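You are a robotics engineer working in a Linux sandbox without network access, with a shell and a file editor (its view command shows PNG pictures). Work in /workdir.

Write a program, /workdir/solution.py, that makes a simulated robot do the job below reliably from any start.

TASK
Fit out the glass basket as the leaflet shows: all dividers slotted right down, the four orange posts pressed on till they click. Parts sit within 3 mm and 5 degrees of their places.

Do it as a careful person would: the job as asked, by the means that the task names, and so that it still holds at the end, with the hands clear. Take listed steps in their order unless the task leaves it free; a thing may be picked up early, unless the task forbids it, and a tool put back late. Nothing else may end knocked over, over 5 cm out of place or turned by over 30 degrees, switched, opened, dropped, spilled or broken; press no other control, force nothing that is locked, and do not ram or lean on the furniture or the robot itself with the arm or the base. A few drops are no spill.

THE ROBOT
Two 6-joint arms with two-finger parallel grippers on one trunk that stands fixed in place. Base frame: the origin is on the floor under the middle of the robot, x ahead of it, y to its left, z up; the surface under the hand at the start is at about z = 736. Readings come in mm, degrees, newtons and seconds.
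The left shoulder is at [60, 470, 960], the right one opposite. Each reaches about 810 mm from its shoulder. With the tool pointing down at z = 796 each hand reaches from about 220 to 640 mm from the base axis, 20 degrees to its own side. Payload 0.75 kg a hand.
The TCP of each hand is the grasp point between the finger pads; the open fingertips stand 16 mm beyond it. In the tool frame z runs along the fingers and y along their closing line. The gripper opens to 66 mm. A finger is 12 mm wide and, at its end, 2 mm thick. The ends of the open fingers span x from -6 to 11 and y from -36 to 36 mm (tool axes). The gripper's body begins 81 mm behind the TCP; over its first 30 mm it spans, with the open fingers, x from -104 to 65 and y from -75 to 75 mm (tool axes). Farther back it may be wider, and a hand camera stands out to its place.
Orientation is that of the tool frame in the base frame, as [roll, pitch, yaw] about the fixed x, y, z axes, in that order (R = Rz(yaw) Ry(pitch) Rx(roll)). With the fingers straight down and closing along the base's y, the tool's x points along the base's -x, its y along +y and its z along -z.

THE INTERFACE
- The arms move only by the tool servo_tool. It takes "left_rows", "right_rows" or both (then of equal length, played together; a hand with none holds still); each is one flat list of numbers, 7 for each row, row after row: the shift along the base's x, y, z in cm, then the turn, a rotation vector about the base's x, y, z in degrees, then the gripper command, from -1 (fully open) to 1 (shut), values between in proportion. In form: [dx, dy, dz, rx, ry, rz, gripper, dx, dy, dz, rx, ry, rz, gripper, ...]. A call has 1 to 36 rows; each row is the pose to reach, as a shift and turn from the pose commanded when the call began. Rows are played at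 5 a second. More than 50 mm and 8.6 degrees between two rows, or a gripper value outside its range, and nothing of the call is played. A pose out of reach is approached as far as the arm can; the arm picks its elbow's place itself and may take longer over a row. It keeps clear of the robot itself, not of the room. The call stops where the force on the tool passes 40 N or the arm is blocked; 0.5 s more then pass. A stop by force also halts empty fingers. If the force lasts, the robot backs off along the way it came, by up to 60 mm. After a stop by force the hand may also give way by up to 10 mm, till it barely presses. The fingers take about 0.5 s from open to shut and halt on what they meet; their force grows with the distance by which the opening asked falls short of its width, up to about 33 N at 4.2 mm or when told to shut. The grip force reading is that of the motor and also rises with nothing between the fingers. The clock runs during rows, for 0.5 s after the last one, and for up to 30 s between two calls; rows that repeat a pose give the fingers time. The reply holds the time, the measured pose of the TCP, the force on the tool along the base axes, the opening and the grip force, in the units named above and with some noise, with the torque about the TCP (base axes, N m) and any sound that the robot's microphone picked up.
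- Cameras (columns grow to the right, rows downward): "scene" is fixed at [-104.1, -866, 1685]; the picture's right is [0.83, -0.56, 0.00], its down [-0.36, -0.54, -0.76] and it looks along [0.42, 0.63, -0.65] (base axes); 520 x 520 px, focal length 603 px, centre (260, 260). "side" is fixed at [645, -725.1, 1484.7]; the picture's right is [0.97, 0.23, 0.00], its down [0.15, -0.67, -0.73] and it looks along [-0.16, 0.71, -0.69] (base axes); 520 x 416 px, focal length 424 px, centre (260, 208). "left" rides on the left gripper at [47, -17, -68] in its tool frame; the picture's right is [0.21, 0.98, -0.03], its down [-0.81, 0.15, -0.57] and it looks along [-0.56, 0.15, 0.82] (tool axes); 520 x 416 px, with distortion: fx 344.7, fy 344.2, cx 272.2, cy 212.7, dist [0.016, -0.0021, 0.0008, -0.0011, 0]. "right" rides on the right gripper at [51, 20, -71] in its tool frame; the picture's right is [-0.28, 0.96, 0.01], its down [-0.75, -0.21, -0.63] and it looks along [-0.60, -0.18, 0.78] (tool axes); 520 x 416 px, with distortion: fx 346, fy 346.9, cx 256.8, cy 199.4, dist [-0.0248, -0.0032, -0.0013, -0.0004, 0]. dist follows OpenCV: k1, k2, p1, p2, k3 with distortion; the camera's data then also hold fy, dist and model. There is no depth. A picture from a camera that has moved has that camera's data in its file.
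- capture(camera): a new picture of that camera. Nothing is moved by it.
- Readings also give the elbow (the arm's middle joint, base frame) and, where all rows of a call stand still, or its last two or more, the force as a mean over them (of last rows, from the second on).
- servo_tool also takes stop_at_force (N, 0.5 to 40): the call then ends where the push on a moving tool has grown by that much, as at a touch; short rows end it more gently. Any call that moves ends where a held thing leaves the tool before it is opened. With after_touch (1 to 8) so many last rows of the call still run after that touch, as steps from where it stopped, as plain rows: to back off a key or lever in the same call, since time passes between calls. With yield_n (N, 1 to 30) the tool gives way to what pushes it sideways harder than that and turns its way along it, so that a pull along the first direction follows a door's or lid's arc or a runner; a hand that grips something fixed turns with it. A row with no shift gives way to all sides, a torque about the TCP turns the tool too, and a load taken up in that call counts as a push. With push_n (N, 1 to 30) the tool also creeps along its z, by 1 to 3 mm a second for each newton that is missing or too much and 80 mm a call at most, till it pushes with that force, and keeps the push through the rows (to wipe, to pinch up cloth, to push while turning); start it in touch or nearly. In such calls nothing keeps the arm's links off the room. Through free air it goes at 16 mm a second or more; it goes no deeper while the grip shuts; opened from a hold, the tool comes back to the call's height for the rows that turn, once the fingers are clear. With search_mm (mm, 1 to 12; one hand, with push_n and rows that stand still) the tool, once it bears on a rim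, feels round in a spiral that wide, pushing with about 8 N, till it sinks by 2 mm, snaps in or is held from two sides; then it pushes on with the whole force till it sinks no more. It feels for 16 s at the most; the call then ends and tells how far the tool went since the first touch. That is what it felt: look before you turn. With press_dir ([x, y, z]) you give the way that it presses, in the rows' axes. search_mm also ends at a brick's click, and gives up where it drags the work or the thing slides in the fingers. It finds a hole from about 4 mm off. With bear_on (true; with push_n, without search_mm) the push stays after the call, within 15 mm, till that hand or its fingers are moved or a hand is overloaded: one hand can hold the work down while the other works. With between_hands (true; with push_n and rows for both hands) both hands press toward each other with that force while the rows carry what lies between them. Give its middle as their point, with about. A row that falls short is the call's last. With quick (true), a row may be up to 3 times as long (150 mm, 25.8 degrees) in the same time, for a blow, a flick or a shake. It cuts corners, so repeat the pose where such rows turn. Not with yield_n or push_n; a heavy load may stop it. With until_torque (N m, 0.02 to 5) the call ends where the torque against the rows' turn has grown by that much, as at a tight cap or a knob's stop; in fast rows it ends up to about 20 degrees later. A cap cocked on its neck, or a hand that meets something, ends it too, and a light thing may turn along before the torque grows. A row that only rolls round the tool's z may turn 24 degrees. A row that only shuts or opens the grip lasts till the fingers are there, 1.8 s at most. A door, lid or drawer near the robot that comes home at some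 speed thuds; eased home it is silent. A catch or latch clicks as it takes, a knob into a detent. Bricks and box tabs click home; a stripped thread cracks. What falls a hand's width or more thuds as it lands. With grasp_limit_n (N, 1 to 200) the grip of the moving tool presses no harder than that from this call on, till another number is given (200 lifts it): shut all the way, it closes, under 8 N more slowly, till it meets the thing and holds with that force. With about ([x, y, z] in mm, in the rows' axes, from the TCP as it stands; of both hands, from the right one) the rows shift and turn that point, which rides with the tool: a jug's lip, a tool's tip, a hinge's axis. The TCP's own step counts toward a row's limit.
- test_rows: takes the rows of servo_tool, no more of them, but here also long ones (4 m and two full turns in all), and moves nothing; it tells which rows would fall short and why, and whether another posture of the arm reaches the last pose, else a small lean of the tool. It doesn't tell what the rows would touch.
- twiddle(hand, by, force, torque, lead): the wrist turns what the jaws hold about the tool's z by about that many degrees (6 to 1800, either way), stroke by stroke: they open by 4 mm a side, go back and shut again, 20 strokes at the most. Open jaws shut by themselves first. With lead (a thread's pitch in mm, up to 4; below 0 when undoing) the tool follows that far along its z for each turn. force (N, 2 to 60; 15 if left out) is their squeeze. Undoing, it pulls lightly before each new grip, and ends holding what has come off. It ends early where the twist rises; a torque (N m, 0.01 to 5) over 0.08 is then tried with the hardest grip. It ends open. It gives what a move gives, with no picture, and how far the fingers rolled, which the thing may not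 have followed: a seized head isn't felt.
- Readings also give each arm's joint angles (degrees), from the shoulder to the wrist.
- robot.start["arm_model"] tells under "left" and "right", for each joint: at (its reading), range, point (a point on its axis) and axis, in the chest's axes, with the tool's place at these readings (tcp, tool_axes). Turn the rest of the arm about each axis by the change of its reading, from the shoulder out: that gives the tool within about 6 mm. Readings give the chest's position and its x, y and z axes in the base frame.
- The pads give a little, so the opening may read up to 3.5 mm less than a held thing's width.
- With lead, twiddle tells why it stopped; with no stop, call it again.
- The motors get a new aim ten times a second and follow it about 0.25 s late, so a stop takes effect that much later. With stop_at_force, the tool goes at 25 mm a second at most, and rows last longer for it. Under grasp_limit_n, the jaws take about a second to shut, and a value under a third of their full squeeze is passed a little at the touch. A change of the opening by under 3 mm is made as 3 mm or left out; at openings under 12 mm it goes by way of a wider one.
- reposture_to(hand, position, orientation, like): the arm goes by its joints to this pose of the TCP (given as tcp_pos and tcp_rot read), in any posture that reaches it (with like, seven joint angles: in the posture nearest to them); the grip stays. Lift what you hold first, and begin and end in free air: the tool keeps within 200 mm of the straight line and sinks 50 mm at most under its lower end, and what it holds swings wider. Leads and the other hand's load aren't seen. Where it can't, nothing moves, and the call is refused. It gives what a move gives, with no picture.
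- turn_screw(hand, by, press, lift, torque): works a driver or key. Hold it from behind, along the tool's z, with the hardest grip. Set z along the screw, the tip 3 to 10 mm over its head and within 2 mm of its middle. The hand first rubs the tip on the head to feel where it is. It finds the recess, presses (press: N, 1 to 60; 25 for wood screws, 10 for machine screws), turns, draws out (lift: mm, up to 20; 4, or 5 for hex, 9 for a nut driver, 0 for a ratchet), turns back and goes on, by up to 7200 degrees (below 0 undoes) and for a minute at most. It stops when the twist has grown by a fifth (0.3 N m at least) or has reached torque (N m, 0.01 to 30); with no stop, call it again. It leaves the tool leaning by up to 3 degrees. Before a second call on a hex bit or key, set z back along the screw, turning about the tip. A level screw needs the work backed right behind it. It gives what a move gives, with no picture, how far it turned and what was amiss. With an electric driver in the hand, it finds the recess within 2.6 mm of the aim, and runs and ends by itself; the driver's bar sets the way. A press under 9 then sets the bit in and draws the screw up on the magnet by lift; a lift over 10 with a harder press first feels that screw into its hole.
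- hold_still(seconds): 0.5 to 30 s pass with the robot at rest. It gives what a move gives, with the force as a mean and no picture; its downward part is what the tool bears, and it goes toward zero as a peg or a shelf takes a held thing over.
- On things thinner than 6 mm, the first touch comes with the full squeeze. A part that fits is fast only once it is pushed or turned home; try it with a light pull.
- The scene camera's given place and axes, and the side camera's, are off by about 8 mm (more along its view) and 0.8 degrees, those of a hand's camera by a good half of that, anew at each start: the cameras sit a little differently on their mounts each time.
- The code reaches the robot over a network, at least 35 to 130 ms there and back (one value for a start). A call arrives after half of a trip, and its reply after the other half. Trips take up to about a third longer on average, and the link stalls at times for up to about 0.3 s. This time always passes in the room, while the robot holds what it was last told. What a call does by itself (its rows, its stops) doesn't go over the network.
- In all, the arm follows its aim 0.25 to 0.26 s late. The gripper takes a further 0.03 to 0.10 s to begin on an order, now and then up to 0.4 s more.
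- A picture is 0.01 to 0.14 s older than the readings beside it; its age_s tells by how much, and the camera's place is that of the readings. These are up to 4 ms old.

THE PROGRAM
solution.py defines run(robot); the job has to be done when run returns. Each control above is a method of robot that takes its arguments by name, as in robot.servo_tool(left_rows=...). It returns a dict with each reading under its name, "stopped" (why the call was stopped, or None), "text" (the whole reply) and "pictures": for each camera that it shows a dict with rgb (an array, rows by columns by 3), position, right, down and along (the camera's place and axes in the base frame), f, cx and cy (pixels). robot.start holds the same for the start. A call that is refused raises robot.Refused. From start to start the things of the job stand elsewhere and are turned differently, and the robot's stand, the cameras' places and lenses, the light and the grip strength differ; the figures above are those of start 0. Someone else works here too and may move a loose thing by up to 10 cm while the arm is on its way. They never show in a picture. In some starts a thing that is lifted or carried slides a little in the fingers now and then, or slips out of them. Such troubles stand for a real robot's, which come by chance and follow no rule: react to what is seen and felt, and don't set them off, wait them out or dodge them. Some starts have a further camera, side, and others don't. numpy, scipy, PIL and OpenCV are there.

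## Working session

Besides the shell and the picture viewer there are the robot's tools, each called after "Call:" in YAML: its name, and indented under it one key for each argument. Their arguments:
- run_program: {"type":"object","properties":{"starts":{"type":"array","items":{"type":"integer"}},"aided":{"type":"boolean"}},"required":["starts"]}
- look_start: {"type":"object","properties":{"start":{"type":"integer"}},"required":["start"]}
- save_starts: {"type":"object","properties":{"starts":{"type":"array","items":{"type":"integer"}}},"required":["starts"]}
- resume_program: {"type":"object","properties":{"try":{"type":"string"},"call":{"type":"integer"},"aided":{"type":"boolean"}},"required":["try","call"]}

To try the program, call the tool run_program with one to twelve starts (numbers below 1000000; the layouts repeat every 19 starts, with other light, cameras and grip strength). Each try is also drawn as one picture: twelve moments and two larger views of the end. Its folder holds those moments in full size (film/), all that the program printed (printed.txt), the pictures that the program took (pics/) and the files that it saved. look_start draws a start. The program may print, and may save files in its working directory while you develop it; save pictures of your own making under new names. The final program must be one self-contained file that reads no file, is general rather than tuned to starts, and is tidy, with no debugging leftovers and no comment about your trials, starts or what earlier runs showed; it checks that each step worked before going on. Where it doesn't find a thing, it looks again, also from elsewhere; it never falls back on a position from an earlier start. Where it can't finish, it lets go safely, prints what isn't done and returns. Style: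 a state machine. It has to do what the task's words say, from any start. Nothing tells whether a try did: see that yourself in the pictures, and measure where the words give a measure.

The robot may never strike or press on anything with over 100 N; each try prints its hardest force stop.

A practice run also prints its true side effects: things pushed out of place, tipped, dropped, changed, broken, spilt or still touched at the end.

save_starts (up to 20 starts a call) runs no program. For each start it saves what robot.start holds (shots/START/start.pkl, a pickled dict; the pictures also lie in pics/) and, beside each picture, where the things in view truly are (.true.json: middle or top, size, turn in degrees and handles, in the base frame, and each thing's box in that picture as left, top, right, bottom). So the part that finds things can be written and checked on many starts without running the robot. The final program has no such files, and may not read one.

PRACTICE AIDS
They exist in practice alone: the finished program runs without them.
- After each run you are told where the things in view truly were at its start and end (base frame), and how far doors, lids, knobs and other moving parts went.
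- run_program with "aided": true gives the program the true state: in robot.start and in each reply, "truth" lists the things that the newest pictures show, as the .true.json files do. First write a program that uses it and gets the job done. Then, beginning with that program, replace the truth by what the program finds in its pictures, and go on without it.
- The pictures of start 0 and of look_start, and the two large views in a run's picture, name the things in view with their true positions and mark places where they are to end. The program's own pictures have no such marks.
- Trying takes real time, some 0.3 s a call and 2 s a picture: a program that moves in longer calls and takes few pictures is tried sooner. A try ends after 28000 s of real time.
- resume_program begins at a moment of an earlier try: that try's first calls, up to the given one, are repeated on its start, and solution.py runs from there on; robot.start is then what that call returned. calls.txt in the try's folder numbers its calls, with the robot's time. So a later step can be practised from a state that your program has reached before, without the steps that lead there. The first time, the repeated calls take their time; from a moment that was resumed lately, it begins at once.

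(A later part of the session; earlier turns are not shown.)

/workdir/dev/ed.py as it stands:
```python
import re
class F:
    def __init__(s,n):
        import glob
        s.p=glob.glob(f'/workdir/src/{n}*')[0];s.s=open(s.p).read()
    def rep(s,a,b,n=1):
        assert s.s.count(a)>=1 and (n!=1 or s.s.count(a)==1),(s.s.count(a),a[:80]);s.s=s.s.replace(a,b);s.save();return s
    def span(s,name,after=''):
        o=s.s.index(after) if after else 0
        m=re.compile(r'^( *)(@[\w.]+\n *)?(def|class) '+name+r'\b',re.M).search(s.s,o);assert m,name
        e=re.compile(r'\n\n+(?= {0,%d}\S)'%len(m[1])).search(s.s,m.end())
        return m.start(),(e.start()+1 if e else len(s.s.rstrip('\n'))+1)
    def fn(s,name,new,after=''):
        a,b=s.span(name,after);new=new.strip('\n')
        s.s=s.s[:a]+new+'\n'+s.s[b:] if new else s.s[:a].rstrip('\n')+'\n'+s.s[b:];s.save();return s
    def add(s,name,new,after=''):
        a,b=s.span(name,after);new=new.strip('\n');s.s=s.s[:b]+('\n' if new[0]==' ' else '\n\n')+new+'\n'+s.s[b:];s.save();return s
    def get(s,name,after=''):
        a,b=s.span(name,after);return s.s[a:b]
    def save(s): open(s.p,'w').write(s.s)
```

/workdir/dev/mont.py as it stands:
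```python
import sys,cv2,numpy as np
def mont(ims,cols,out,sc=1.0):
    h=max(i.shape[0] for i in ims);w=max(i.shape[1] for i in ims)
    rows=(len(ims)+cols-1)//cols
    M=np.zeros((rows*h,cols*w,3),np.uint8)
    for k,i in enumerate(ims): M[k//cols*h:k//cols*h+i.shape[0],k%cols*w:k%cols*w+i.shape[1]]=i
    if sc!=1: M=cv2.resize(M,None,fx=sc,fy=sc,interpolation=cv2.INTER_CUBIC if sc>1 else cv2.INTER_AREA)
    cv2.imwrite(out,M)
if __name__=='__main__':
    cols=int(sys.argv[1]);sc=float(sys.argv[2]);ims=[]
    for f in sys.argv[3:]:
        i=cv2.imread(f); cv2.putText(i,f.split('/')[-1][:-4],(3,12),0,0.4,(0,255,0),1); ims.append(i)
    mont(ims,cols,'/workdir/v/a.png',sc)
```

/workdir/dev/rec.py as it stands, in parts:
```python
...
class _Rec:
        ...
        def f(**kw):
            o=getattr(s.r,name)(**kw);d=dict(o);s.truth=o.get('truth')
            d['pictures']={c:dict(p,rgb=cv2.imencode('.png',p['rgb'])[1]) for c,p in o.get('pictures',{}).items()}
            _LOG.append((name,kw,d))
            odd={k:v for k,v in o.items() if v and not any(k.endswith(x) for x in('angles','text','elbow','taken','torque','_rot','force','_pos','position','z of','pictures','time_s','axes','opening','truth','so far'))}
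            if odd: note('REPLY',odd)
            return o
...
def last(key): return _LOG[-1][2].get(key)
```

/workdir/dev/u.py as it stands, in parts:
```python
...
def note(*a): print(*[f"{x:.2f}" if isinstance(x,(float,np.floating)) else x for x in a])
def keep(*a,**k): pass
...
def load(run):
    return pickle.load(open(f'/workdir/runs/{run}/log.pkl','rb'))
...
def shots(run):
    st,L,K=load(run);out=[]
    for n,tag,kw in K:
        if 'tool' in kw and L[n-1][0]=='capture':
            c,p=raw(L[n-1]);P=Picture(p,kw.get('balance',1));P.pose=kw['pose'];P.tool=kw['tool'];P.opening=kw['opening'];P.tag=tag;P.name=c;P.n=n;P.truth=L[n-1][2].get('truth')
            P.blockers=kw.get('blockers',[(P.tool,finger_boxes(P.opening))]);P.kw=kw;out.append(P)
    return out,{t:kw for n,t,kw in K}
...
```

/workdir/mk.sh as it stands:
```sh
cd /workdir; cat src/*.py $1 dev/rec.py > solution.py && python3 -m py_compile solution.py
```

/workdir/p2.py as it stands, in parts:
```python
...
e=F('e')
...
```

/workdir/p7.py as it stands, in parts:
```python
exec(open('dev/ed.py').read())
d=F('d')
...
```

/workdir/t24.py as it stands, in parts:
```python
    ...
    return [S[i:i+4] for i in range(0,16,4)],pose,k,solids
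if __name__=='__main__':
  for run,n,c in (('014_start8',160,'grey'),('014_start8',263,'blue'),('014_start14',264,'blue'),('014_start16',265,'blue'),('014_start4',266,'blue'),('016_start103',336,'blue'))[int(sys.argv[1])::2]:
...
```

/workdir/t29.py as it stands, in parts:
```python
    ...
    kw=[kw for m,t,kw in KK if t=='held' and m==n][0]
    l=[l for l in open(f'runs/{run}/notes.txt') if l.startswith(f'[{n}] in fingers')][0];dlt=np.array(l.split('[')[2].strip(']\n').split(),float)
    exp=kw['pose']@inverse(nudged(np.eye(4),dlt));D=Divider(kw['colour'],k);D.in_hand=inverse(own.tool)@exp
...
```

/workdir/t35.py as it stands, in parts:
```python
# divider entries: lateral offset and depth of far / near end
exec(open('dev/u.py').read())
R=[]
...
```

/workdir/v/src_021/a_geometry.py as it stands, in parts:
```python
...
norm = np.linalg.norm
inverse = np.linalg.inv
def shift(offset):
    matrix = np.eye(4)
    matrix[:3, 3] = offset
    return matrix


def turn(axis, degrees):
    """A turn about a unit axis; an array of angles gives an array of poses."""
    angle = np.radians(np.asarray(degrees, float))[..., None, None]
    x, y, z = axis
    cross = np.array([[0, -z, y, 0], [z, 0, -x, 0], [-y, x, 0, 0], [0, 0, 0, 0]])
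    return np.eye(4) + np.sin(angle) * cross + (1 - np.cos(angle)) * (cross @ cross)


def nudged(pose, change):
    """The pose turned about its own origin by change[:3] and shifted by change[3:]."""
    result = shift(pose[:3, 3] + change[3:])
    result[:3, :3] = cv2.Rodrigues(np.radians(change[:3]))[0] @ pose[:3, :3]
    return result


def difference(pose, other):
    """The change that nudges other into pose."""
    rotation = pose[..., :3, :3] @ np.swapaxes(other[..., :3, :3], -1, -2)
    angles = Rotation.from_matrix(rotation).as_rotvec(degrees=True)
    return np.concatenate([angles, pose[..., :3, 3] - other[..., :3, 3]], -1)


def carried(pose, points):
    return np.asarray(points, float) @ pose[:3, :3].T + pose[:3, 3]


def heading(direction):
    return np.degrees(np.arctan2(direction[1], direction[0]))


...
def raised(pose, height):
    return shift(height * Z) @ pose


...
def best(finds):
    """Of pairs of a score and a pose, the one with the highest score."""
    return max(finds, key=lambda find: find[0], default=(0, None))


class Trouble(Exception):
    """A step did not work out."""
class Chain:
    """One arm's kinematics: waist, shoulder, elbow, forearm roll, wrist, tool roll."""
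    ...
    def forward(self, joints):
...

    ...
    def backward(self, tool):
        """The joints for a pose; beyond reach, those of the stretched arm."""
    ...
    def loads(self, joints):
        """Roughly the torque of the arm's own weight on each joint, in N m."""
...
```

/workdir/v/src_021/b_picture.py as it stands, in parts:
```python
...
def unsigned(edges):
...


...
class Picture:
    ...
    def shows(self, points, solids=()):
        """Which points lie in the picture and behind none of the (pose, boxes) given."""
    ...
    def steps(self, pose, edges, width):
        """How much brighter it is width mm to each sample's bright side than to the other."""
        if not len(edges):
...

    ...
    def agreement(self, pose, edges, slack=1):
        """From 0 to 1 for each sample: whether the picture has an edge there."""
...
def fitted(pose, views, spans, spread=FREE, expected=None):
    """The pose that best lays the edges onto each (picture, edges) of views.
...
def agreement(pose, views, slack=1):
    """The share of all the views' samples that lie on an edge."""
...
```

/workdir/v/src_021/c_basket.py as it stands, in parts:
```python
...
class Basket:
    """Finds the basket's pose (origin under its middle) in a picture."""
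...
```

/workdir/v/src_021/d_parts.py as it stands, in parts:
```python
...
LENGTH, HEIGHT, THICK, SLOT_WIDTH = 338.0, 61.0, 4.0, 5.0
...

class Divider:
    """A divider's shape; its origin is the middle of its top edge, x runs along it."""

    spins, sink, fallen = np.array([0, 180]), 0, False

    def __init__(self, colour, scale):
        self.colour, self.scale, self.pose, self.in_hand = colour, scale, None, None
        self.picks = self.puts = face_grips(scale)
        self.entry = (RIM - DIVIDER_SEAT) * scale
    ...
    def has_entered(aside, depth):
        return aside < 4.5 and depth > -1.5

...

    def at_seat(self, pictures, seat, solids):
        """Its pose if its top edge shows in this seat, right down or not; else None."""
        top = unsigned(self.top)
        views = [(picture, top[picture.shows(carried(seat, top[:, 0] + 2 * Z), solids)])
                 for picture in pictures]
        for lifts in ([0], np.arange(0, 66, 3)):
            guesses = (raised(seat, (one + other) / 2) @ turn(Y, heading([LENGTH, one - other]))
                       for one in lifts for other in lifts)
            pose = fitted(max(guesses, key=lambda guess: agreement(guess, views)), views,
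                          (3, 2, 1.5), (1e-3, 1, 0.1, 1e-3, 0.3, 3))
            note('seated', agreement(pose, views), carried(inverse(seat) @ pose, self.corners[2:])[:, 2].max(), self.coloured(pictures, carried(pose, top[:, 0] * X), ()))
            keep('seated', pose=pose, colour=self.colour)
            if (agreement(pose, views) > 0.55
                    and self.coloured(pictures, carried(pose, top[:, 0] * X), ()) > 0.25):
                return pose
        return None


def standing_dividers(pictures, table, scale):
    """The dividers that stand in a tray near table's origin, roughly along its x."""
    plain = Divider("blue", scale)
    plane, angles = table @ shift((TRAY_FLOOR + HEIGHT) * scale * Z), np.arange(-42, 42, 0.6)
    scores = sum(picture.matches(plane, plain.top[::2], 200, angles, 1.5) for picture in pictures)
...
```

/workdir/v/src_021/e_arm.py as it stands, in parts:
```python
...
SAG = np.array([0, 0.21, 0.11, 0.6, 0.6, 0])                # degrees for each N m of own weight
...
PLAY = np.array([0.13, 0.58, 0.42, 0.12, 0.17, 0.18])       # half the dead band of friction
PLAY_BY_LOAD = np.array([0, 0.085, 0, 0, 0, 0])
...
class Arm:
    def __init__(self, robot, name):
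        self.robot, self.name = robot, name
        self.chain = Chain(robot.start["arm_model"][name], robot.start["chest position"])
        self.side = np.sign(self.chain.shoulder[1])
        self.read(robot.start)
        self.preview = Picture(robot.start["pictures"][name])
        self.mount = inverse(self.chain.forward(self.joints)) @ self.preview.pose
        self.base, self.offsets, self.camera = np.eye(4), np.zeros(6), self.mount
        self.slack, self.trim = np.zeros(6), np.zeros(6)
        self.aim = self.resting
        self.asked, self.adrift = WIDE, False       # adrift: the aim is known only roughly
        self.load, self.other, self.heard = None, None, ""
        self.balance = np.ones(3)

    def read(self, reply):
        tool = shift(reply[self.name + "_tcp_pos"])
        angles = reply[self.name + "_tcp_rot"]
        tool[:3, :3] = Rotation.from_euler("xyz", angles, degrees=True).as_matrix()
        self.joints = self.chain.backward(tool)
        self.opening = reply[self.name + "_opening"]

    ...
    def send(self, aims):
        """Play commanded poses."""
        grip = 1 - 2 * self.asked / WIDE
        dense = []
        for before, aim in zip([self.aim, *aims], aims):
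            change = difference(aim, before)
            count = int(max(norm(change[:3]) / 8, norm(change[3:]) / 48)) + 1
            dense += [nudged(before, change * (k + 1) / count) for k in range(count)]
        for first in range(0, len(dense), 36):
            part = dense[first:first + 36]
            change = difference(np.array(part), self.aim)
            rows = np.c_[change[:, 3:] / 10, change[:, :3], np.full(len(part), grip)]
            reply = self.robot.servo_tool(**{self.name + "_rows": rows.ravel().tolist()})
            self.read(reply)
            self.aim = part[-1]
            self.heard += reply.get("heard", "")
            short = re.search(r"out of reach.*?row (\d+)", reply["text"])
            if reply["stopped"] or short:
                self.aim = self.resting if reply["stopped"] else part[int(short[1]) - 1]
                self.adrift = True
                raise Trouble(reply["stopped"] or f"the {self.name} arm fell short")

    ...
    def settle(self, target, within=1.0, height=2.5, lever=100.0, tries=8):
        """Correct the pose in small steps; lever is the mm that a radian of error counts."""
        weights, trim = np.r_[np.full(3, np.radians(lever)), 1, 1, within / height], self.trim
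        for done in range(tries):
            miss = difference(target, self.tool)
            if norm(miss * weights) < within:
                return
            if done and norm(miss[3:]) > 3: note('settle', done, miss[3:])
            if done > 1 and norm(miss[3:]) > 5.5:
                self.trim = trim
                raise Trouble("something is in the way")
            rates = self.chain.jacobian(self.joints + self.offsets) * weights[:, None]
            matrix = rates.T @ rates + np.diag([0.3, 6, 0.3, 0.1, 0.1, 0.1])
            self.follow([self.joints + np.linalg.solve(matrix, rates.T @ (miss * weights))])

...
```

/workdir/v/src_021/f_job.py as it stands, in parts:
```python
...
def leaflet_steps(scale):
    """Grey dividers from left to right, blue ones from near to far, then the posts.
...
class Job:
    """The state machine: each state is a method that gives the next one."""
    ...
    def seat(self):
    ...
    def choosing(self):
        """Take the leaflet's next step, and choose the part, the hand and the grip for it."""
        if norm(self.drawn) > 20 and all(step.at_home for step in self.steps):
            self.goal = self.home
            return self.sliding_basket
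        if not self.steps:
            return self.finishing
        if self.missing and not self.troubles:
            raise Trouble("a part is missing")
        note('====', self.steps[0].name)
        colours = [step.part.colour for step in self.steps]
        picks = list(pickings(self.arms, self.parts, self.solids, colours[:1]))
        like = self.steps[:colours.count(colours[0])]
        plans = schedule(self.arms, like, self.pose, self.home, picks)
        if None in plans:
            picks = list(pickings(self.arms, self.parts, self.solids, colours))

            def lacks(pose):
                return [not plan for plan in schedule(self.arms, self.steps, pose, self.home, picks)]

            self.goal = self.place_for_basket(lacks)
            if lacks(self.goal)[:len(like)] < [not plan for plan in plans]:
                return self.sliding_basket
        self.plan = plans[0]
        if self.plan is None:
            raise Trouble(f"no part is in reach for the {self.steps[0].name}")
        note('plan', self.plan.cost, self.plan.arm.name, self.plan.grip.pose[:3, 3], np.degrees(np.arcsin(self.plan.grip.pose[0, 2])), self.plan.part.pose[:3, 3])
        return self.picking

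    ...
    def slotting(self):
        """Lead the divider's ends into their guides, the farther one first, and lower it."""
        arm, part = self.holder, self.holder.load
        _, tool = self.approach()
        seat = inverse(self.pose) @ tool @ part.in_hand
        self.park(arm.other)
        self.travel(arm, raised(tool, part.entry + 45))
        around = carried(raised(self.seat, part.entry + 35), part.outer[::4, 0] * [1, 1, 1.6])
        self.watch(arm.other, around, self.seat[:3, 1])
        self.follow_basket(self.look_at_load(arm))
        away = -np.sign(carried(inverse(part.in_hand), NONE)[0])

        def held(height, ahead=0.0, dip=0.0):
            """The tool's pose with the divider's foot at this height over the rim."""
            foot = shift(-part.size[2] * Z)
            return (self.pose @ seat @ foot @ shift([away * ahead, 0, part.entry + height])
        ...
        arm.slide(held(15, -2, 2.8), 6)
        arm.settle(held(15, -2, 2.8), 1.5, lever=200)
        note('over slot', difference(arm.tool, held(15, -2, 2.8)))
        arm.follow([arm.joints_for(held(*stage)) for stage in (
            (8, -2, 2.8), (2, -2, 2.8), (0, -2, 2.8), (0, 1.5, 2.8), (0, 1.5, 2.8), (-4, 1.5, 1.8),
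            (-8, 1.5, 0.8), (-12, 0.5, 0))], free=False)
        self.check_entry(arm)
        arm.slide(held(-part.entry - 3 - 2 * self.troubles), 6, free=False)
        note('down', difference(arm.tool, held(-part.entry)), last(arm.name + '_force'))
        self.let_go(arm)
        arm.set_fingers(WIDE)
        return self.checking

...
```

View /workdir/v/a.png

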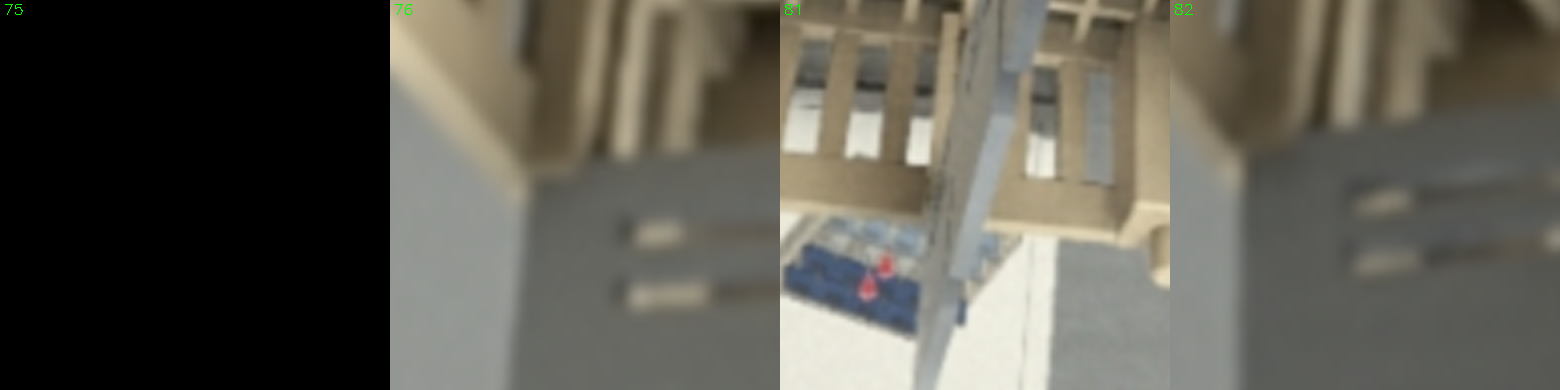

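```bash
cd /workdir && awk -F'[][]' '$2>=128 && $2<=215' runs/021_start120/notes.txt | sed 's/  */ /g' | cut -c1-120; awk -F'[][]' '$2>=150 && $2<=195' runs/021_start112/notes.txt | sed 's/  */ /g' | cut -c1-120; python3 vm.py s0.8 021/112:161-167 021/120:137-138,181-187
```

```text
[132] in fingers 0.60 1 [-0.06 0.29 0.09 0.73 -0.11 -1.43]
[132] basket [ 0. -0.06 -0.05]
[134] settle 1 [-0.26 0.92 3.7 ]
[135] over slot [-0.07 0.23 -0.07 0.36 -0.93 -0.8 ]
[138] in fingers 0.64 1 [ 0.06 -1.3 0. -1.12 0.12 1.48]
[138] basket [0.02 0.17 0.07]
[138] entry [4.63 0.64] -9.12 1.12
[138] TROUBLE slotting the part has not entered its seat 
[151] basket [-0.07 -0.36 0.05]
[151] carry strain 0.57
[157] in fingers 0.58 1 [-0.02 0.8 0.04 0.52 -0.05 -0.8 ]
[157] basket [-0. 0.11 -0.12]
[158] over slot [ 0.01 -0.06 0.14 0.26 -0.52 -0.67]
[161] in fingers 0.70 1 [ 0.03 -0.55 0.02 -0.24 0.04 0.53]
[161] basket [0.09 0.19 0. ]
[161] entry [0.36 1.23] -14.06 -10.64
[162] down [-0.11 -0.12 -0.14 -0.43 -0.13 -1.29] [-1.8, 2.4, 6.2]
[167] basket [-0. -0.11 0.27]
[167] seated 0.88 -0.60 0.96
[167] ==== grey divider 4 from the left
[167] plan 3.27 left [-135.05 0. -13.43] 25.00 [407.49 373.78 797.42]
[171] divider followed 0.92 [ 0. 0. 0.01 -0. 0.04 0. ] 0
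[174] at part [ 0.1 -0.23 0.2 0.7 0.37 -0.29]
[175] shut 3.50 [ 0.38 -0.31 0.03 1.19 0.79 -1.19]
[177] carry strain 0.79
[182] in fingers 0.63 5 [-0.08 -0.43 -0.12 0.27 -0.27 -3.01]
[182] basket [-0.04 -0.16 -0.12]
[184] settle 1 [ 1.16 2.33 -3.21]
[187] settle 4 [-2.53 1.82 -5.22]
[187] TROUBLE slotting something is in the way 
[200] basket [-0.04 0.05 -0.08]
[200] carry strain 0.81
[207] in fingers 0.55 4 [-0.09 0.84 -0.05 0.47 -0.18 -0.19]
[207] basket [ 0.04 -0.18 0.09]
[210] over slot [ 0.03 0.2 -0.13 -0.22 -0.83 -1.02]
[213] in fingers 0.57 1 [-0. 0.32 0.08 -0.28 0.15 1.7 ]
[213] basket [ 0.17 -0.35 0.03]
[213] entry [0.34 1.43] -13.48 -11.00
[214] down [-0.2 -0.09 -0.1 -0.38 -0.1 -0.69] [0.8, -1.9, 3.2]
[153] at part [-0.03 -0.03 0.1 0.34 -0.5 0.14]
[154] shut 2.90 [-0.24 -0.1 0.03 -0.01 0.08 0.34]
[156] carry strain 0.10
[162] in fingers 0.72 1 [-0.02 -0.21 -0.1 0.85 0.04 -0.08]
[162] basket [ 0.26 -0.13 -0.24]
[164] over slot [-0.11 0.14 0.16 0.39 0.41 -0.67]
[167] in fingers 0.77 1 [ 0.15 0.44 -0.11 -0.01 0.09 1.58]
[167] is_at False [(60, 0.2), (134, 0.0), (30, 0.23)]
[167] is_at False [(70, 0.09), (141, 0.0), (30, 0.03)]
[167] is_at False [(60, 0.2), (130, 0.0), (45, 0.03)]
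[167] is_at False [(60, 0.2), (126, 0.0), (65, 0.09)]
[167] is_at False [(61, 0.19), (117, 0.0), (60, 0.08)]
[167] is_at False [(69, 0.1), (144, 0.0), (40, 0.0)]
[167] TROUBLE slotting the basket is not in sight 
[180] basket [-0.19 1.21 -0.05]
[180] carry strain 0.14
[186] in fingers 0.51 5 [-0.06 -0.61 -0.01 -0.29 -0.19 -1.53]
[186] basket [ 0.14 -0.43 -0.01]
[189] settle 2 [-0.97 -1.17 -3.23]
[192] over slot [-0.04 0.18 -0.08 -0.12 -0.74 -0.85]
[195] in fingers 0.75 1 [ 0.1 0.33 -0.1 -0.21 0.04 1.3 ]
[195] basket [0.15 0.67 0.23]
[195] entry [0.87 0.56] -11.12 -9.96
```

View /workdir/v/a.png

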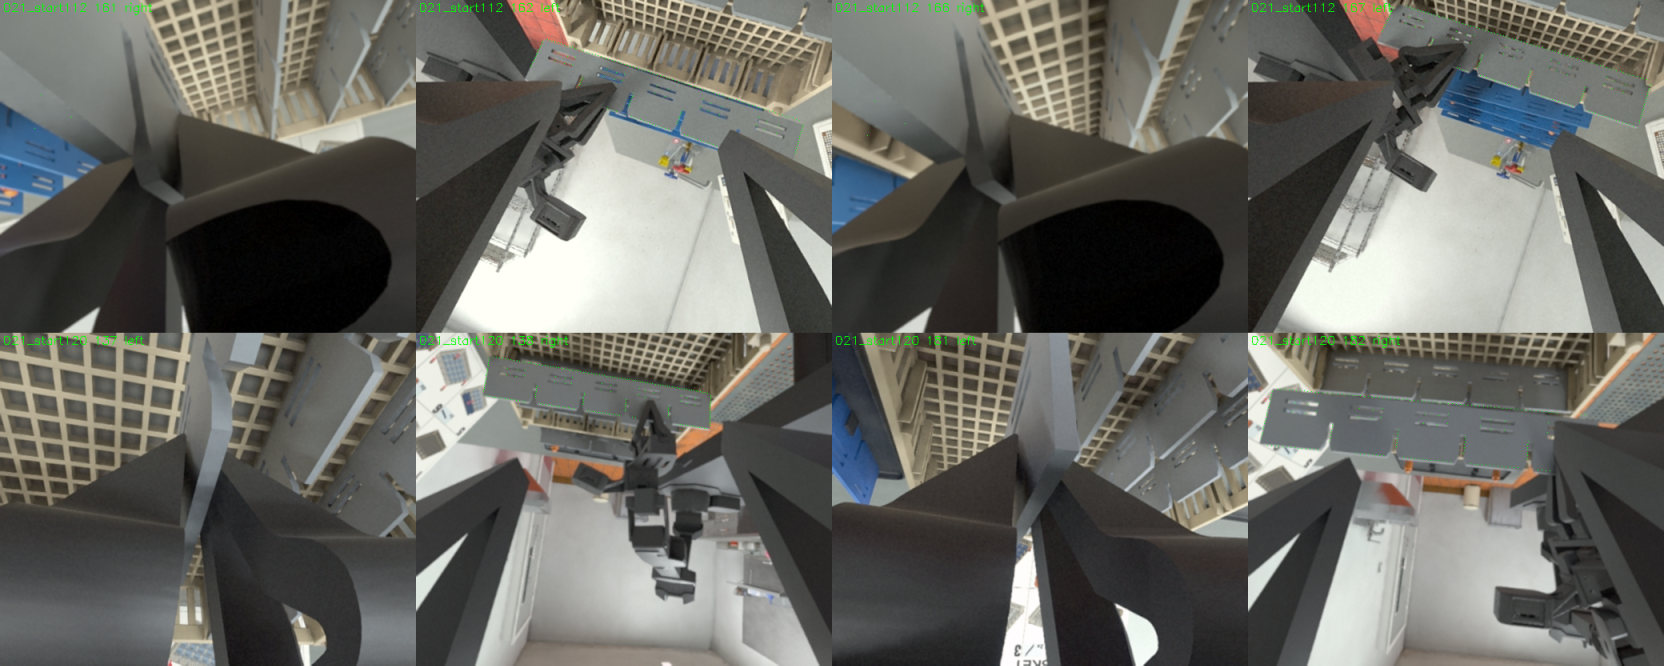

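```bash
cd /workdir && cat > t36.py <<'E'
# joints: commanded change vs. achieved change for small moves
exec(open('dev/u.py').read())
def trace(run):
    st,L,KK=load(run);ch={n:Chain(st['arm_model'][n],st['chest position']) for n in('left','right')}
    def tool(r,n):
        t=shift(r[n+'_tcp_pos']);t[:3,:3]=Rotation.from_euler('xyz',r[n+'_tcp_rot'],degrees=True).as_matrix();return t
    q={n:ch[n].backward(tool(st,n)) for n in ch};aim={n:ch[n].forward(q[n]-SAG*ch[n].loads(q[n])) for n in ch}
    for i,(name,kw,r) in enumerate(L):
        if name!='servo_tool': continue
        n=list(kw)[0][:-5];row=np.array(kw[n+'_rows'][-7:]);a=nudged(aim[n],np.r_[row[3:6],row[:3]*10]);q2=ch[n].backward(tool(r,n))
        yield i+1,n,len(kw[n+'_rows'])//7,ch[n].backward(a)-ch[n].backward(aim[n]),q2-q[n],ch[n].backward(a)-q2+SAG*ch[n].loads(q2),q2,ch[n].loads(q2)
        aim[n]=a;q[n]=q2
if __name__=='__main__':
  for a in sys.argv[1:]:
    run,r=a.split(':');lo,hi=map(int,r.split('-'))
    for i,n,rows,dc,dq,lag,q,ld in trace(run.replace('/','_start')):
        if lo<=i<=hi: print(i,n[0],rows,'cmd',dc[:3],'got',dq[:3],'lag',lag[:3],'play',(PLAY+PLAY_BY_LOAD*abs(ld))[1].round(2))
E
python3 t36.py 021/120:183-188 021/112:187-193 021/120:133-136; cat runs/021*/notes.txt | grep -c settle
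```

```text
183 l 4 cmd [0.8  1.56 0.36] got [0.55 1.84 0.52] lag [ 0.09  1.09 -0.02] play 1.28
184 l 1 cmd [ 0.13 -2.54 -1.08] got [ 0.04 -0.1  -0.95] lag [ 0.18 -1.35 -0.15] play 1.28
185 l 1 cmd [ 0.12 -0.07  1.32] got [ 0.03 -0.23  1.54] lag [ 0.27 -1.19 -0.37] play 1.28
186 l 1 cmd [ 0.09 -0.05 -1.07] got [ 0.08 -0.06 -0.22] lag [ 0.27 -1.19 -1.23] play 1.28
187 l 1 cmd [ 0.03  0.86 -0.16] got [ 0.19 -0.12 -0.83] lag [ 0.11 -0.21 -0.55] play 1.28
188 l 3 cmd [-0.2   0.09  0.14] got [-0.01  0.14 -0.66] lag [-0.08 -0.26  0.25] play 1.28
187 r 5 cmd [-0.92  2.87  0.23] got [-0.58  2.98  0.5 ] lag [-0.22  0.47  0.32] play 1.07
188 r 1 cmd [-0.04 -1.32 -1.04] got [-0.19 -0.01 -0.27] lag [-0.07 -0.84 -0.45] play 1.07
189 r 1 cmd [ 0.35 -0.86 -0.04] got [ 0.07 -0.42 -0.1 ] lag [ 0.2  -1.29 -0.38] play 1.07
190 r 1 cmd [0.03 2.27 0.94] got [0.19 0.31 0.12] lag [0.04 0.67 0.43] play 1.07
191 r 1 cmd [-0.36  0.03 -0.24] got [-0.08  0.07  0.01] lag [-0.24  0.63  0.18] play 1.07
192 r 1 cmd [-0.04 -0.77 -0.46] got [-0.14 -0.03  0.02] lag [-0.13 -0.12 -0.3 ] play 1.07
193 r 8 cmd [1.12 4.26 3.31] got [0.87 3.53 2.29] lag [0.12 0.64 0.69] play 1.08
133 l 5 cmd [1.   2.28 0.65] got [0.63 2.88 0.32] lag [0.14 0.75 0.27] play 1.25
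134 l 1 cmd [ 0.09 -2.65 -1.08] got [ 0.16  0.03 -0.11] lag [ 0.07 -1.93 -0.7 ] play 1.25
135 l 1 cmd [-0.09 -0.22 -0.07] got [ 0.02 -0.21 -0.17] lag [-0.04 -1.95 -0.59] play 1.25
136 l 8 cmd [-1.07  0.25  6.33] got [-0.66 -0.18  5.06] lag [-0.44 -1.54  0.67] play 1.25
42
```

```bash
cd /workdir && cat > /tmp/e.py <<'E'
exec(open('dev/ed.py').read())
d=F('d');f=F('f');e=F('e')
d.rep("return aside < 4.5 and depth > -1.5","return aside < 4.5 and depth > 5")
d.fn('at_seat','''
    def at_seat(self, pictures, seat, solids):
        """Its pose if its top edge shows in this seat, right down or not; else None."""
        top = unsigned(self.top)
        views = [(picture, top[picture.shows(carried(seat, top[:, 0] + 2 * Z), solids)])
                 for picture in pictures]

        def rated(guess, spans, spread):
            pose = fitted(guess, views, spans, spread)
            coloured = self.coloured(pictures, carried(pose, top[:, 0] * X), ()) > 0.25
            return agreement(pose, views) * coloured, pose

        score, pose = rated(seat, (3, 2, 1.5), (1e-3, 1, 0.1, 1e-3, 0.3, 3))
        if score < 0.55:
            guesses = [raised(seat, (one + other) / 2) @ turn(Y, heading([LENGTH, one - other]))
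                       for one, other in itertools.product(range(0, 66, 7), repeat=2)]
            score, pose = best(rated(guess, (6, 3, 1.5), (1e-3, 2, 1, 1e-3, 3, 5))
                               for guess in guesses)
        note('seated', score, carried(inverse(seat) @ pose, self.corners[2:])[:, 2].max(), carried(inverse(seat) @ pose, self.corners[2:])[:, 1:].ravel())
        keep('seated', pose=pose, colour=self.colour)
        return pose if score > 0.55 else None
''','class Divider')
f.rep('''raised(tool, part.entry + 45))
        around = carried(raised(self.seat, part.entry + 35), part.outer[::4, 0] * [1, 1, 1.6])''','''raised(tool, part.entry + 32))
        around = carried(raised(self.seat, part.entry + 20), part.outer[::4, 0] * [1, 1, 1.4])''')
f.rep('''        note('down', difference(arm.tool, held(-part.entry)), last(arm.name + '_force'))
''','''        note('down', difference(arm.tool, held(-part.entry)), last(arm.name + '_force'))
        if arm.tool[2, 3] > held(-part.entry)[2, 3] + 5:
            raise Trouble("the divider does not go down")
''')
f.rep("if self.missing and not self.troubles:","if self.missing and self.troubles < 2:")
e.rep('''        for done in range(tries):
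            miss = difference(target, self.tool)
''','''        miss = np.zeros(6)
        for done in range(tries):
            before, miss = miss, difference(target, self.tool)
''')
e.rep("if done > 1 and norm(miss[3:]) > 5.5:","if done > 1 and norm(miss[3:]) > 5.5 and miss[3:] @ before[3:] > 30:")
E
python3 /tmp/e.py
cat > t37.py <<'E'
# offline at_seat: run:n:count
exec(open('dev/u.py').read())
for a in sys.argv[1:]:
    run,ns=a.split(':');lo,hi=map(int,ns.split('-'));run=run.replace('/','_start')
    S,K=shots(run);st,L,KK=load(run);k=K['basket']['scale'];P=[p for p in S if lo<=p.n<=hi];pose=K['basket']['pose'];steps={s.name:s for s in leaflet_steps(k)};B=Basket(k)
    for l in open(f'runs/{run}/notes.txt'):
        if l[0]=='[' and int(l[1:l.index(']')])<hi and '====' in l: step=steps[l.split('==== ')[1].strip()]
    pose=[kw['basket'] for n,t,kw in KK if t in('held','survey') and n>=hi][0];t=time.time()
    print(a,end=' ');step.part.at_seat(P,pose@step.seat,[(pose,B.bulk*[1,1,.9])]);print(round(time.time()-t,1))
E
python3 t37.py 021/117:81-82 021/117:83-103 021/117:147-148 021/117:149-169 021/117:191-210 021/120:139-151 021/120:188-200 021/112:168-180
```

```text
021/117:81-82 seated 0.74 60.27 [-0.48 22.09 -3.55 60.27]
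0.5
021/117:83-103 seated 0.90 60.71 [-0.46 21.49 -3.66 60.71]
1.5
021/117:147-148 seated 0.66 54.95 [-0.93 54.95 -0.48 53.6 ]
0.5
021/117:149-169 seated 0.50 54.77 [-2.16 53.94 -2.31 54.77]
1.6
021/117:191-210 seated 0.55 -0.16 [ 1.18 -0.48  1.16 -0.16]
0.0
021/120:139-151 seated 0.00 0.56 [  4.67 -13.15  -1.53   0.56]
1.0
021/120:188-200 seated 0.00 1.19 [  2.47   1.19   1.14 -12.87]
0.9
021/112:168-180 seated 0.00 -2.54 [-3.68 -5.49  0.65 -2.54]
0.7
```

```bash
cd /workdir && cat > dev/miss.py <<'E'


# ---- harness: first attempts aim wrongly ----
_rng=np.random.default_rng()
_fb=Job.follow_basket
import sys as _sys
def _follow(self,pictures):
    _fb(self,pictures)
    who=_sys._getframe(1).f_code.co_name
    if who in('slotting','pegging') and self.troubles==0 and _rng.random()<0.75:
        a=_rng.uniform(0,2*np.pi);r=_rng.uniform(3,7);d=np.array([0,0,0,r*np.cos(a),r*np.sin(a),0])
        self.pose=nudged(self.pose,d);note('HARNESS off',d[3:]@self.seat[:3,:3])
Job.follow_basket=_follow
E
sh mk.sh dev/miss.py
```

```text
(no output)
```

Call:
run_program:
  starts: [3,6,11,17]
  aided: true

```text
start 3: the program ran to its end; ended at 767 s after 481 calls; force stops 0; side effects: none; picture: runs/022_start3/film.png
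truly, at the start (base frame, mm): beige glass basket middle [548.0, 9.0, 791.0], turned -95.0 degrees; grey divider middle [556.0, 462.0, 782.0], turned -169.0 degrees; blue divider middle [534.0, -253.0, 782.0], turned 176.0 degrees; grey divider middle [557.0, 406.0, 782.0], turned -179.0 degrees; blue divider middle [531.0, -308.0, 782.0], turned 176.0 degrees; grey divider middle [558.0, 350.0, 782.0], turned -179.0 degrees; blue divider middle [527.0, -364.0, 782.0], turned 176.0 degrees; grey divider middle [559.0, 294.0, 782.0], turned -179.0 degrees; blue divider middle [522.0, -431.0, 782.0], turned 177.0 degrees; orange stacking post middle [428.0, 375.0, 776.0], turned 138.0 degrees; orange stacking post middle [413.0, -330.0, 776.0], turned 114.0 degrees; orange stacking post middle [687.0, 380.0, 776.0], turned -92.0 degrees; orange stacking post middle [658.0, -345.0, 776.0], turned 58.0 degrees; black drain tray middle [529.0, -336.0, 759.0], turned -94.0 degrees; black drain tray middle [558.0, 378.0, 759.0], turned -89.0 degrees
truly, at the end (base frame, mm): beige glass basket middle [492.0, 18.0, 791.0], turned -94.0 degrees; grey divider middle [500.0, 122.0, 786.0], turned 176.0 degrees; blue divider middle [526.0, 16.0, 786.0], turned -94.0 degrees; grey divider middle [495.0, 53.0, 786.0], turned 176.0 degrees; blue divider middle [530.0, -308.0, 782.0], turned 177.0 degrees; grey divider middle [485.0, -85.0, 786.0], turned -4.0 degrees; blue divider middle [457.0, 21.0, 786.0], turned -94.0 degrees; grey divider middle [490.0, -16.0, 786.0], turned 176.0 degrees; blue divider middle [389.0, 26.0, 786.0], turned -94.0 degrees; orange stacking post middle [428.0, 376.0, 776.0], turned 138.0 degrees; orange stacking post middle [413.0, -330.0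, 776.0], turned 114.0 degrees; orange stacking post middle [687.0, 380.0, 776.0], turned -92.0 degrees; orange stacking post middle [658.0, -344.0, 776.0], turned 58.0 degrees; black drain tray middle [529.0, -336.0, 759.0], turned -94.0 degrees; black drain tray middle [557.0, 378.0, 759.0], turned -89.0 degrees; new white cartridge middle [608.0, -517.0, 784.0], turned -93.0 degrees
slotting: the part has not entered its seat
slotting: the part has not entered its seat
slotting: the part has not entered its seat
slotting: the part has not entered its seat
slotting: the part has not entered its seat
slotting: the part has not entered its seat
slotting: the part has not entered its seat
slotting: the part has not entered its seat
Not done: blue divider 4 from the front
Not done: far left post
Not done: far right post
Not done: near left post
Not done: near right post

start 6: the program ran to its end; ended at 1397 s after 827 calls; force stops 0; side effects: none; picture: runs/022_start6/film.png
truly, at the start (base frame, mm): beige glass basket middle [461.0, 61.0, 774.0], turned 7.0 degrees; grey divider middle [399.0, 539.0, 766.0], turned 12.0 degrees; blue divider middle [465.0, -190.0, 766.0], turned -172.0 degrees; grey divider middle [400.0, 489.0, 766.0], turned -172.0 degrees; blue divider middle [473.0, -245.0, 766.0], turned -172.0 degrees; grey divider middle [406.0, 428.0, 766.0], turned -177.0 degrees; blue divider middle [481.0, -300.0, 766.0], turned -172.0 degrees; grey divider middle [409.0, 372.0, 766.0], turned -177.0 degrees; blue divider middle [489.0, -356.0, 766.0], turned -172.0 degrees; orange stacking post middle [275.0, 448.0, 759.0], turned 147.0 degrees; orange stacking post middle [349.0, -292.0, 759.0], turned -76.0 degrees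; orange stacking post middle [542.0, 470.0, 759.0], turned -63.0 degrees; orange stacking post middle [605.0, -254.0, 759.0], turned 156.0 degrees; black drain tray middle [404.0, 456.0, 743.0], turned -87.0 degrees; black drain tray middle [477.0, -273.0, 743.0], turned -82.0 degrees; leaflet middle [793.0, 101.0, 859.0], turned -84.0 degrees
truly, at the end (base frame, mm): beige glass basket middle [467.0, 49.0, 774.0], turned 8.0 degrees; grey divider middle [453.0, 152.0, 770.0], turned 8.0 degrees; blue divider middle [502.0, 55.0, 770.0], turned -82.0 degrees; grey divider middle [463.0, 84.0, 770.0], turned -172.0 degrees; blue divider middle [433.0, 45.0, 770.0], turned -82.0 degrees; grey divider middle [473.0, 15.0, 770.0], turned -172.0 degrees; blue divider middle [365.0, 35.0, 770.0], turned -82.0 degrees; grey divider middle [483.0, -53.0, 770.0], turned 8.0 degrees; blue divider middle [570.0, 64.0, 770.0], turned -82.0 degrees; orange stacking post middle [279.0, 190.0, 829.0], turned -135.0 degrees; orange stacking post middle [327.0, -139.0, 829.0], turned -36.0 degrees; orange stacking post middle [608.0, 238.0, 829.0], turned -125.0 degrees; orange stacking post middle [656.0, -91.0, 829.0], turned -151.0 degrees; black drain tray middle [404.0, 456.0, 743.0], turned -87.0 degrees; black drain tray middle [477.0, -274.0, 743.0], turned -81.0 degrees; new white cartridge middle [588.0, -418.0, 767.0], turned -83.0 degrees
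slotting: the part has not entered its seat
slotting: the part has not entered its seat
slotting: the part has not entered its seat
slotting: the divider does not go down
slotting: the divider does not go down
slotting: the divider does not go down
slotting: the divider does not go down
slotting: the divider does not go down
slotting: the part has not entered its seat
slotting: the part has not entered its seat
slotting: the part has not entered its seat
pressing: the part has not entered its seat
pressing: the part has not entered its seat
pressing: the part has not entered its seat
pressing: the part has not entered its seat
pressing: the part has not entered its seat

start 11: the program ran to its end; ended at 848 s after 528 calls; force stops 0; side effects: none; picture: runs/022_start11/film.png
truly, at the start (base frame, mm): beige glass basket middle [500.0, 9.0, 774.0], turned -79.0 degrees; grey divider middle [403.0, 425.0, 766.0], turned -171.0 degrees; blue divider middle [480.0, -296.0, 766.0], turned -171.0 degrees; grey divider middle [406.0, 386.0, 766.0], turned -176.0 degrees; blue divider middle [481.0, -333.0, 766.0], turned -171.0 degrees; grey divider middle [419.0, 319.0, 766.0], turned -171.0 degrees; blue divider middle [498.0, -402.0, 766.0], turned -171.0 degrees; grey divider middle [427.0, 266.0, 766.0], turned -171.0 degrees; blue divider middle [506.0, -455.0, 766.0], turned 1.0 degrees; orange stacking post middle [303.0, 336.0, 760.0], turned 72.0 degrees; orange stacking post middle [384.0, -391.0, 760.0], turned 169.0 degrees; orange stacking post middle [538.0, 364.0, 760.0], turned -109.0 degrees; orange stacking post middle [632.0, -335.0, 760.0], turned 78.0 degrees; black drain tray middle [415.0, 346.0, 744.0], turned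 -81.0 degrees; black drain tray middle [493.0, -375.0, 744.0], turned -81.0 degrees
truly, at the end (base frame, mm): beige glass basket middle [497.0, 9.0, 774.0], turned -79.0 degrees; grey divider middle [478.0, 106.0, 770.0], turned -169.0 degrees; blue divider middle [465.0, 2.0, 770.0], turned -79.0 degrees; grey divider middle [490.0, 41.0, 770.0], turned -169.0 degrees; blue divider middle [398.0, -11.0, 770.0], turned -79.0 degrees; grey divider middle [516.0, -90.0, 770.0], turned 11.0 degrees; blue divider middle [595.0, 27.0, 770.0], turned -79.0 degrees; grey divider middle [503.0, -24.0, 770.0], turned -169.0 degrees; blue divider middle [530.0, 14.0, 770.0], turned 101.0 degrees; orange stacking post middle [309.0, 135.0, 827.0], turned 70.0 degrees; orange stacking post middle [371.0, -179.0, 827.0], turned -180.0 degrees; orange stacking post middle [623.0, 196.0, 827.0], turned -159.0 degrees; orange stacking post middle [685.0, -117.0, 827.0], turned 60.0 degrees; black drain tray middle [415.0, 345.0, 744.0], turned -81.0 degrees; black drain tray middle [493.0, -375.0, 744.0], turned -81.0 degrees; new white cartridge middle [615.0, -511.0, 769.0], turned -82.0 degrees
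slotting: the part has not entered its seat
pressing: the part has not entered its seat
pressing: the part has not entered its seat
pressing: the part has not entered its seat

start 17: the program ran to its end; ended at 643 s after 353 calls; force stops 2, the hardest at 40 N; side effects: none; picture: runs/022_start17/film.png
truly, at the start (base frame, mm): beige glass basket middle [452.0, -24.0, 785.0], turned -85.0 degrees; grey divider middle [459.0, 433.0, 777.0], turned -171.0 degrees; blue divider middle [486.0, -285.0, 777.0], turned -167.0 degrees; grey divider middle [465.0, 408.0, 777.0], turned -171.0 degrees; blue divider middle [492.0, -336.0, 777.0], turned -171.0 degrees; grey divider middle [472.0, 344.0, 777.0], turned -171.0 degrees; blue divider middle [506.0, -399.0, 777.0], turned -171.0 degrees; grey divider middle [480.0, 293.0, 777.0], turned 19.0 degrees; blue divider middle [514.0, -449.0, 777.0], turned -171.0 degrees; orange stacking post middle [346.0, 358.0, 771.0], turned 27.0 degrees; orange stacking post middle [386.0, -391.0, 771.0], turned -25.0 degrees; orange stacking post middle [584.0, 387.0, 771.0], turned 95.0 degrees; orange stacking post middle [618.0, -356.0, 771.0], turned -148.0 degrees; black drain tray middle [502.0, -374.0, 756.0], turned -81.0 degrees
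truly, at the end (base frame, mm): beige glass basket middle [488.0, 38.0, 785.0], turned -83.0 degrees; grey divider middle [477.0, 132.0, 781.0], turned -173.0 degrees; blue divider middle [486.0, -285.0, 777.0], turned -167.0 degrees; grey divider middle [485.0, 69.0, 781.0], turned -173.0 degrees; blue divider middle [492.0, -336.0, 777.0], turned -171.0 degrees; grey divider middle [492.0, 7.0, 781.0], turned -173.0 degrees; blue divider middle [506.0, -399.0, 777.0], turned -171.0 degrees; grey divider middle [488.0, -68.0, 811.0], turned -174.0 degrees; blue divider middle [514.0, -449.0, 777.0], turned -171.0 degrees; orange stacking post middle [346.0, 358.0, 771.0], turned 27.0 degrees; orange stacking post middle [386.0, -391.0, 771.0], turned -25.0 degrees; orange stacking post middle [584.0, 387.0, 771.0], turned 95.0 degrees; orange stacking post middle [618.0, -356.0, 771.0], turned -148.0 degrees; black drain tray middle [468.0, 369.0, 756.0], turned -81.0 degrees; black drain tray middle [502.0, -374.0, 756.0], turned -81.0 degrees; new white cartridge middle [599.0, -511.0, 782.0], turned -86.0 degrees
slotting: the part has not entered its seat
slotting: the part has not entered its seat
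slotting: the divider does not go down
slotting: the divider does not go down
slotting: the divider does not go down
slotting: the divider does not go down
slotting: stopped in row 10 (right hand): the force on the tool passed its limit at 40 N (the readings are from after the stop); the commanded pose is now the measured one
slotting: stopped in row 11 (right hand): the force on the tool passed its limit at 40 N (the readings are from after the stop); the commanded pose is now the measured one
Not done: grey divider 4 from the left
Not done: blue divider 1 from the front
Not done: blue divider 2 from the front
Not done: blue divider 3 from the front
Not done: blue divider 4 from the front
Not done: far left post
Not done: far right post
Not done: near left post
Not done: near right post
```

```bash
cd /workdir && cat > nn.sh <<'E'
# notes between calls: sh nn.sh 022/3 lo hi
awk -F'[][]' -v a=$2 -v b=$3 '$2>=a && $2<=b' runs/$(echo $1 | sed 's,/,_start,')/notes.txt | grep -v 'at part\|over slot\|over peg\|\] shut\|carry strain 0' | sed 's/  */ /g' | cut -c1-${4:-110}
E
grep '====' runs/022_start3/notes.txt | tail -1; grep '====' runs/022_start17/notes.txt | tail -1; sh nn.sh 022/3 275 400; echo; sh nn.sh 022/17 170 330
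```

```text
[289] ==== blue divider 4 from the front
[155] ==== grey divider 4 from the left
[279] in fingers 0.79 5 [ 0.02 3.27 -0.03 2.79 0.27 -4.27]
[279] basket [ 0.03 -0.31 0.45]
[283] in fingers 0.75 1 [ 0.05 0.05 -0.03 0.08 0.22 0.66]
[283] basket [ 0.09 0.35 -0.06]
[283] entry [0.46 1.14] -13.46 -12.04
[284] down [ 0.05 0.03 -0.08 0.12 -0.47 -0.18] [-6.2, -4.1, 3.8]
[289] basket [-0.07 -0.79 -0.01]
[289] seated 0.92 -0.03 [-0.68 -0.41 -0.75 -0.03]
[289] ==== blue divider 4 from the front
[289] plan 2.69 right [-134. 0. -12.] 35.00 [ 534.01 -304.89 813.77]
[293] divider followed 0.92 [-0. 0. -0.03 0.01 0.1 0. ] 1
[305] in fingers 0.80 1 [ 0.05 -0.39 -0.09 0.85 0.25 0.68]
[305] basket [ 0.02 0.3 -0.16]
[305] HARNESS off [-0.55 5.88 -0. ]
[308] settle 2 [2.12 0.93 2.82]
[312] in fingers 0.78 1 [-0.05 0.19 -0.07 0.1 -0.02 -0.02]
[312] is_at True [(25, 0.14), (42, 0.86), (41, 0.34)]
[312] basket [-0.52 -0.96 1.28]
[312] entry [0.92 6.58] -7.34 -7.34
[312] TROUBLE slotting the part has not entered its seat 
[325] is_at True [(1325, 0.3), (695, 0.94), (643, 0.33)]
[325] basket [ 0.44 0.6 -0.49]
[331] in fingers 0.87 1 [ 0.01 0.26 0.02 0.43 0.26 -1.11]
[331] basket [-0.35 0.3 0.57]
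[338] in fingers 0.80 1 [ 0.05 0.1 0. -0.13 0.12 0.49]
[338] is_at True [(18, 0.06), (60, 0.84), (40, 0.31)]
[338] basket [ 0.2 -1.16 -0.34]
[338] entry [0.84 6.55] -6.46 -5.93
[338] TROUBLE slotting the part has not entered its seat 
[351] is_at True [(1379, 0.31), (659, 0.94), (637, 0.33)]
[351] basket [ 0.15 0.67 -0.28]
[357] in fingers 0.87 1 [-0.01 0.15 0.03 -0.19 0.24 -0.61]
[357] basket [-0.15 0.38 -0.03]
[362] in fingers 0.75 1 [-0.04 -1.33 0.05 -0.78 0.06 3.38]
[362] is_at True [(35, 0.04), (38, 0.85), (46, 0.31)]
[362] basket [ 0.34 -1.44 -0.19]
[362] entry [0.07 4.79] -4.78 2.29
[362] TROUBLE slotting the part has not entered its seat 
[375] is_at True [(1355, 0.29), (709, 0.9), (687, 0.32)]
[375] basket [-0.23 0.72 0.19]
[381] in fingers 0.86 5 [ -0.05 4.14 -0.03 2.1 -0.16 -10.36]
[381] basket [ 0.03 -0.14 0.08]
[383] settle 1 [-0.07 1.43 3.34]
[384] settle 2 [-1.79 -1.03 -4.57]
[389] in fingers 0.71 1 [ 0.15 -1.03 0.07 -0.2 0.15 2.6 ]
[389] is_at True [(5, 0.0), (83, 0.91), (64, 0.43)]
[389] basket [-0.26 -0.09 0.37]
[389] entry [9.73 2.41] -3.67 12.31
[389] TROUBLE slotting the part has not entered its seat 

[184] in fingers 0.74 5 [-0.04 -8.44 -0.08 -3.19 -0.08 -8.05]
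[184] basket [-0.06 0.58 0.19]
[184] HARNESS off [-6.49 -1.27 -0. ]
[190] in fingers 0.68 5 [ 0.02 -6.25 -0.06 -2.77 0.07 -6.53]
[190] is_at True [(91, 0.23), (36, 0.94), (139, 0.29)]
[190] is_at False [(68, 0.66), (260, 0.04), (145, 0.78)]
[190] is_at False [(91, 0.96), (39, 0.92), (136, 0.95)]
[190] basket [0.19 7.07 1.46]
[190] entry [9.37 1.8 ] -31.45 0.69
[190] TROUBLE slotting the part has not entered its seat 
[203] basket [-0.02 0.01 0.19]
[209] in fingers 0.84 1 [-0.04 -0.54 -0.07 -0. -0.17 -0.14]
[209] basket [-0.13 -0.14 -0.04]
[213] in fingers 0.66 1 [ 0.02 -0.21 0.07 -0.75 -0.11 -0.85]
[213] basket [0.04 0.06 0.01]
[213] entry [0.14 0.77] -16.51 -12.81
[214] down [ 1.16 -1.22 0.37 3.28 3.64 14.6 ] [-9.1, -14.7, 26.2]
[214] TROUBLE slotting the divider does not go down 
[227] basket [0.14 2.78 3.47]
[233] in fingers 0.75 1 [ 0.05 0.03 0.02 0.39 0.01 -0.05]
[233] basket [-0.1 -0.04 0.21]
[241] in fingers 0.69 1 [-0.04 -0.19 0.1 -0.04 -0.21 -0.03]
[241] basket [0.01 0.12 0.04]
[241] entry [0.81 0.63] -11.75 -10.83
[242] down [ 1.61 -1.63 -0.14 4.41 6.01 15.55] [-10.0, -13.4, 29.7]
[242] TROUBLE slotting the divider does not go down 
[255] is_at False [(2622, 0.93), (866, 0.92), (634, 0.96)]
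[255] basket [0.1 4.35 5.51]
[261] in fingers 0.75 5 [-0. -4.02 -0.07 -1.99 0.05 -3.93]
[261] basket [-0.14 -0.28 0.46]
[267] in fingers 0.85 1 [ 0.07 -0.09 -0.01 -0.33 0.03 -0.6 ]
[267] basket [ 0.05 -0.03 0.01]
[267] entry [0.37 0.1 ] -15.73 -13.08
[268] down [ 3.49 -2.15 -0.23 6.98 10.85 23.25] [-9.2, -12.1, 34.4]
[268] TROUBLE slotting the divider does not go down 
[281] is_at True [(2786, 0.3), (772, 0.17), (697, 0.37)]
[281] is_at False [(3126, 0.94), (734, 0.96), (733, 0.95)]
[281] basket [ 0.54 6.52 12.15]
[287] in fingers 0.72 1 [ 0. -0.57 -0.06 -0.15 0.06 -0.39]
[287] basket [-0.03 -0.28 0.37]
[291] in fingers 0.74 1 [ 0.05 -0.18 0.07 -0.56 -0.07 -0.58]
[291] basket [ 0.16 0.45 -0.01]
[291] entry [0.7 0.7] -14.72 -11.81
[292] down [ 3.69 -1.83 -0.33 7.71 11.3 24.01] [-9.7, -13.9, 35.7]
[292] TROUBLE slotting the divider does not go down 
[305] is_at True [(2598, 0.32), (838, 0.08), (576, 0.27)]
[305] is_at False [(2942, 0.92), (796, 0.95), (568, 0.93)]
[305] basket [ 0.47 6.76 12.7 ]
[311] in fingers 0.76 5 [ 0. -2.72 -0.09 -0.77 0.17 -2.66]
[311] basket [-0.38 0.25 -0.1 ]
[316] in fingers 0.70 1 [ 0.01 -0.2 0.11 -0.7 -0.19 -0.42]
[316] basket [0.44 0.5 0.51]
[316] entry [1.19 0.75] -12.59 -10.50
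[317] REPLY {'stopped': 'stopped in row 10 (right hand): the force on the tool passed its limit at 40 N (the r
[317] TROUBLE slotting stopped in row 10 (right hand): the force on the tool passed its limit at 40 N (the rea
[330] is_at True [(2594, 0.26), (906, 0.13), (704, 0.29)]
[330] is_at False [(2908, 0.94), (840, 0.97), (731, 0.98)]
[330] basket [ 0.46 7.59 13.48]
```

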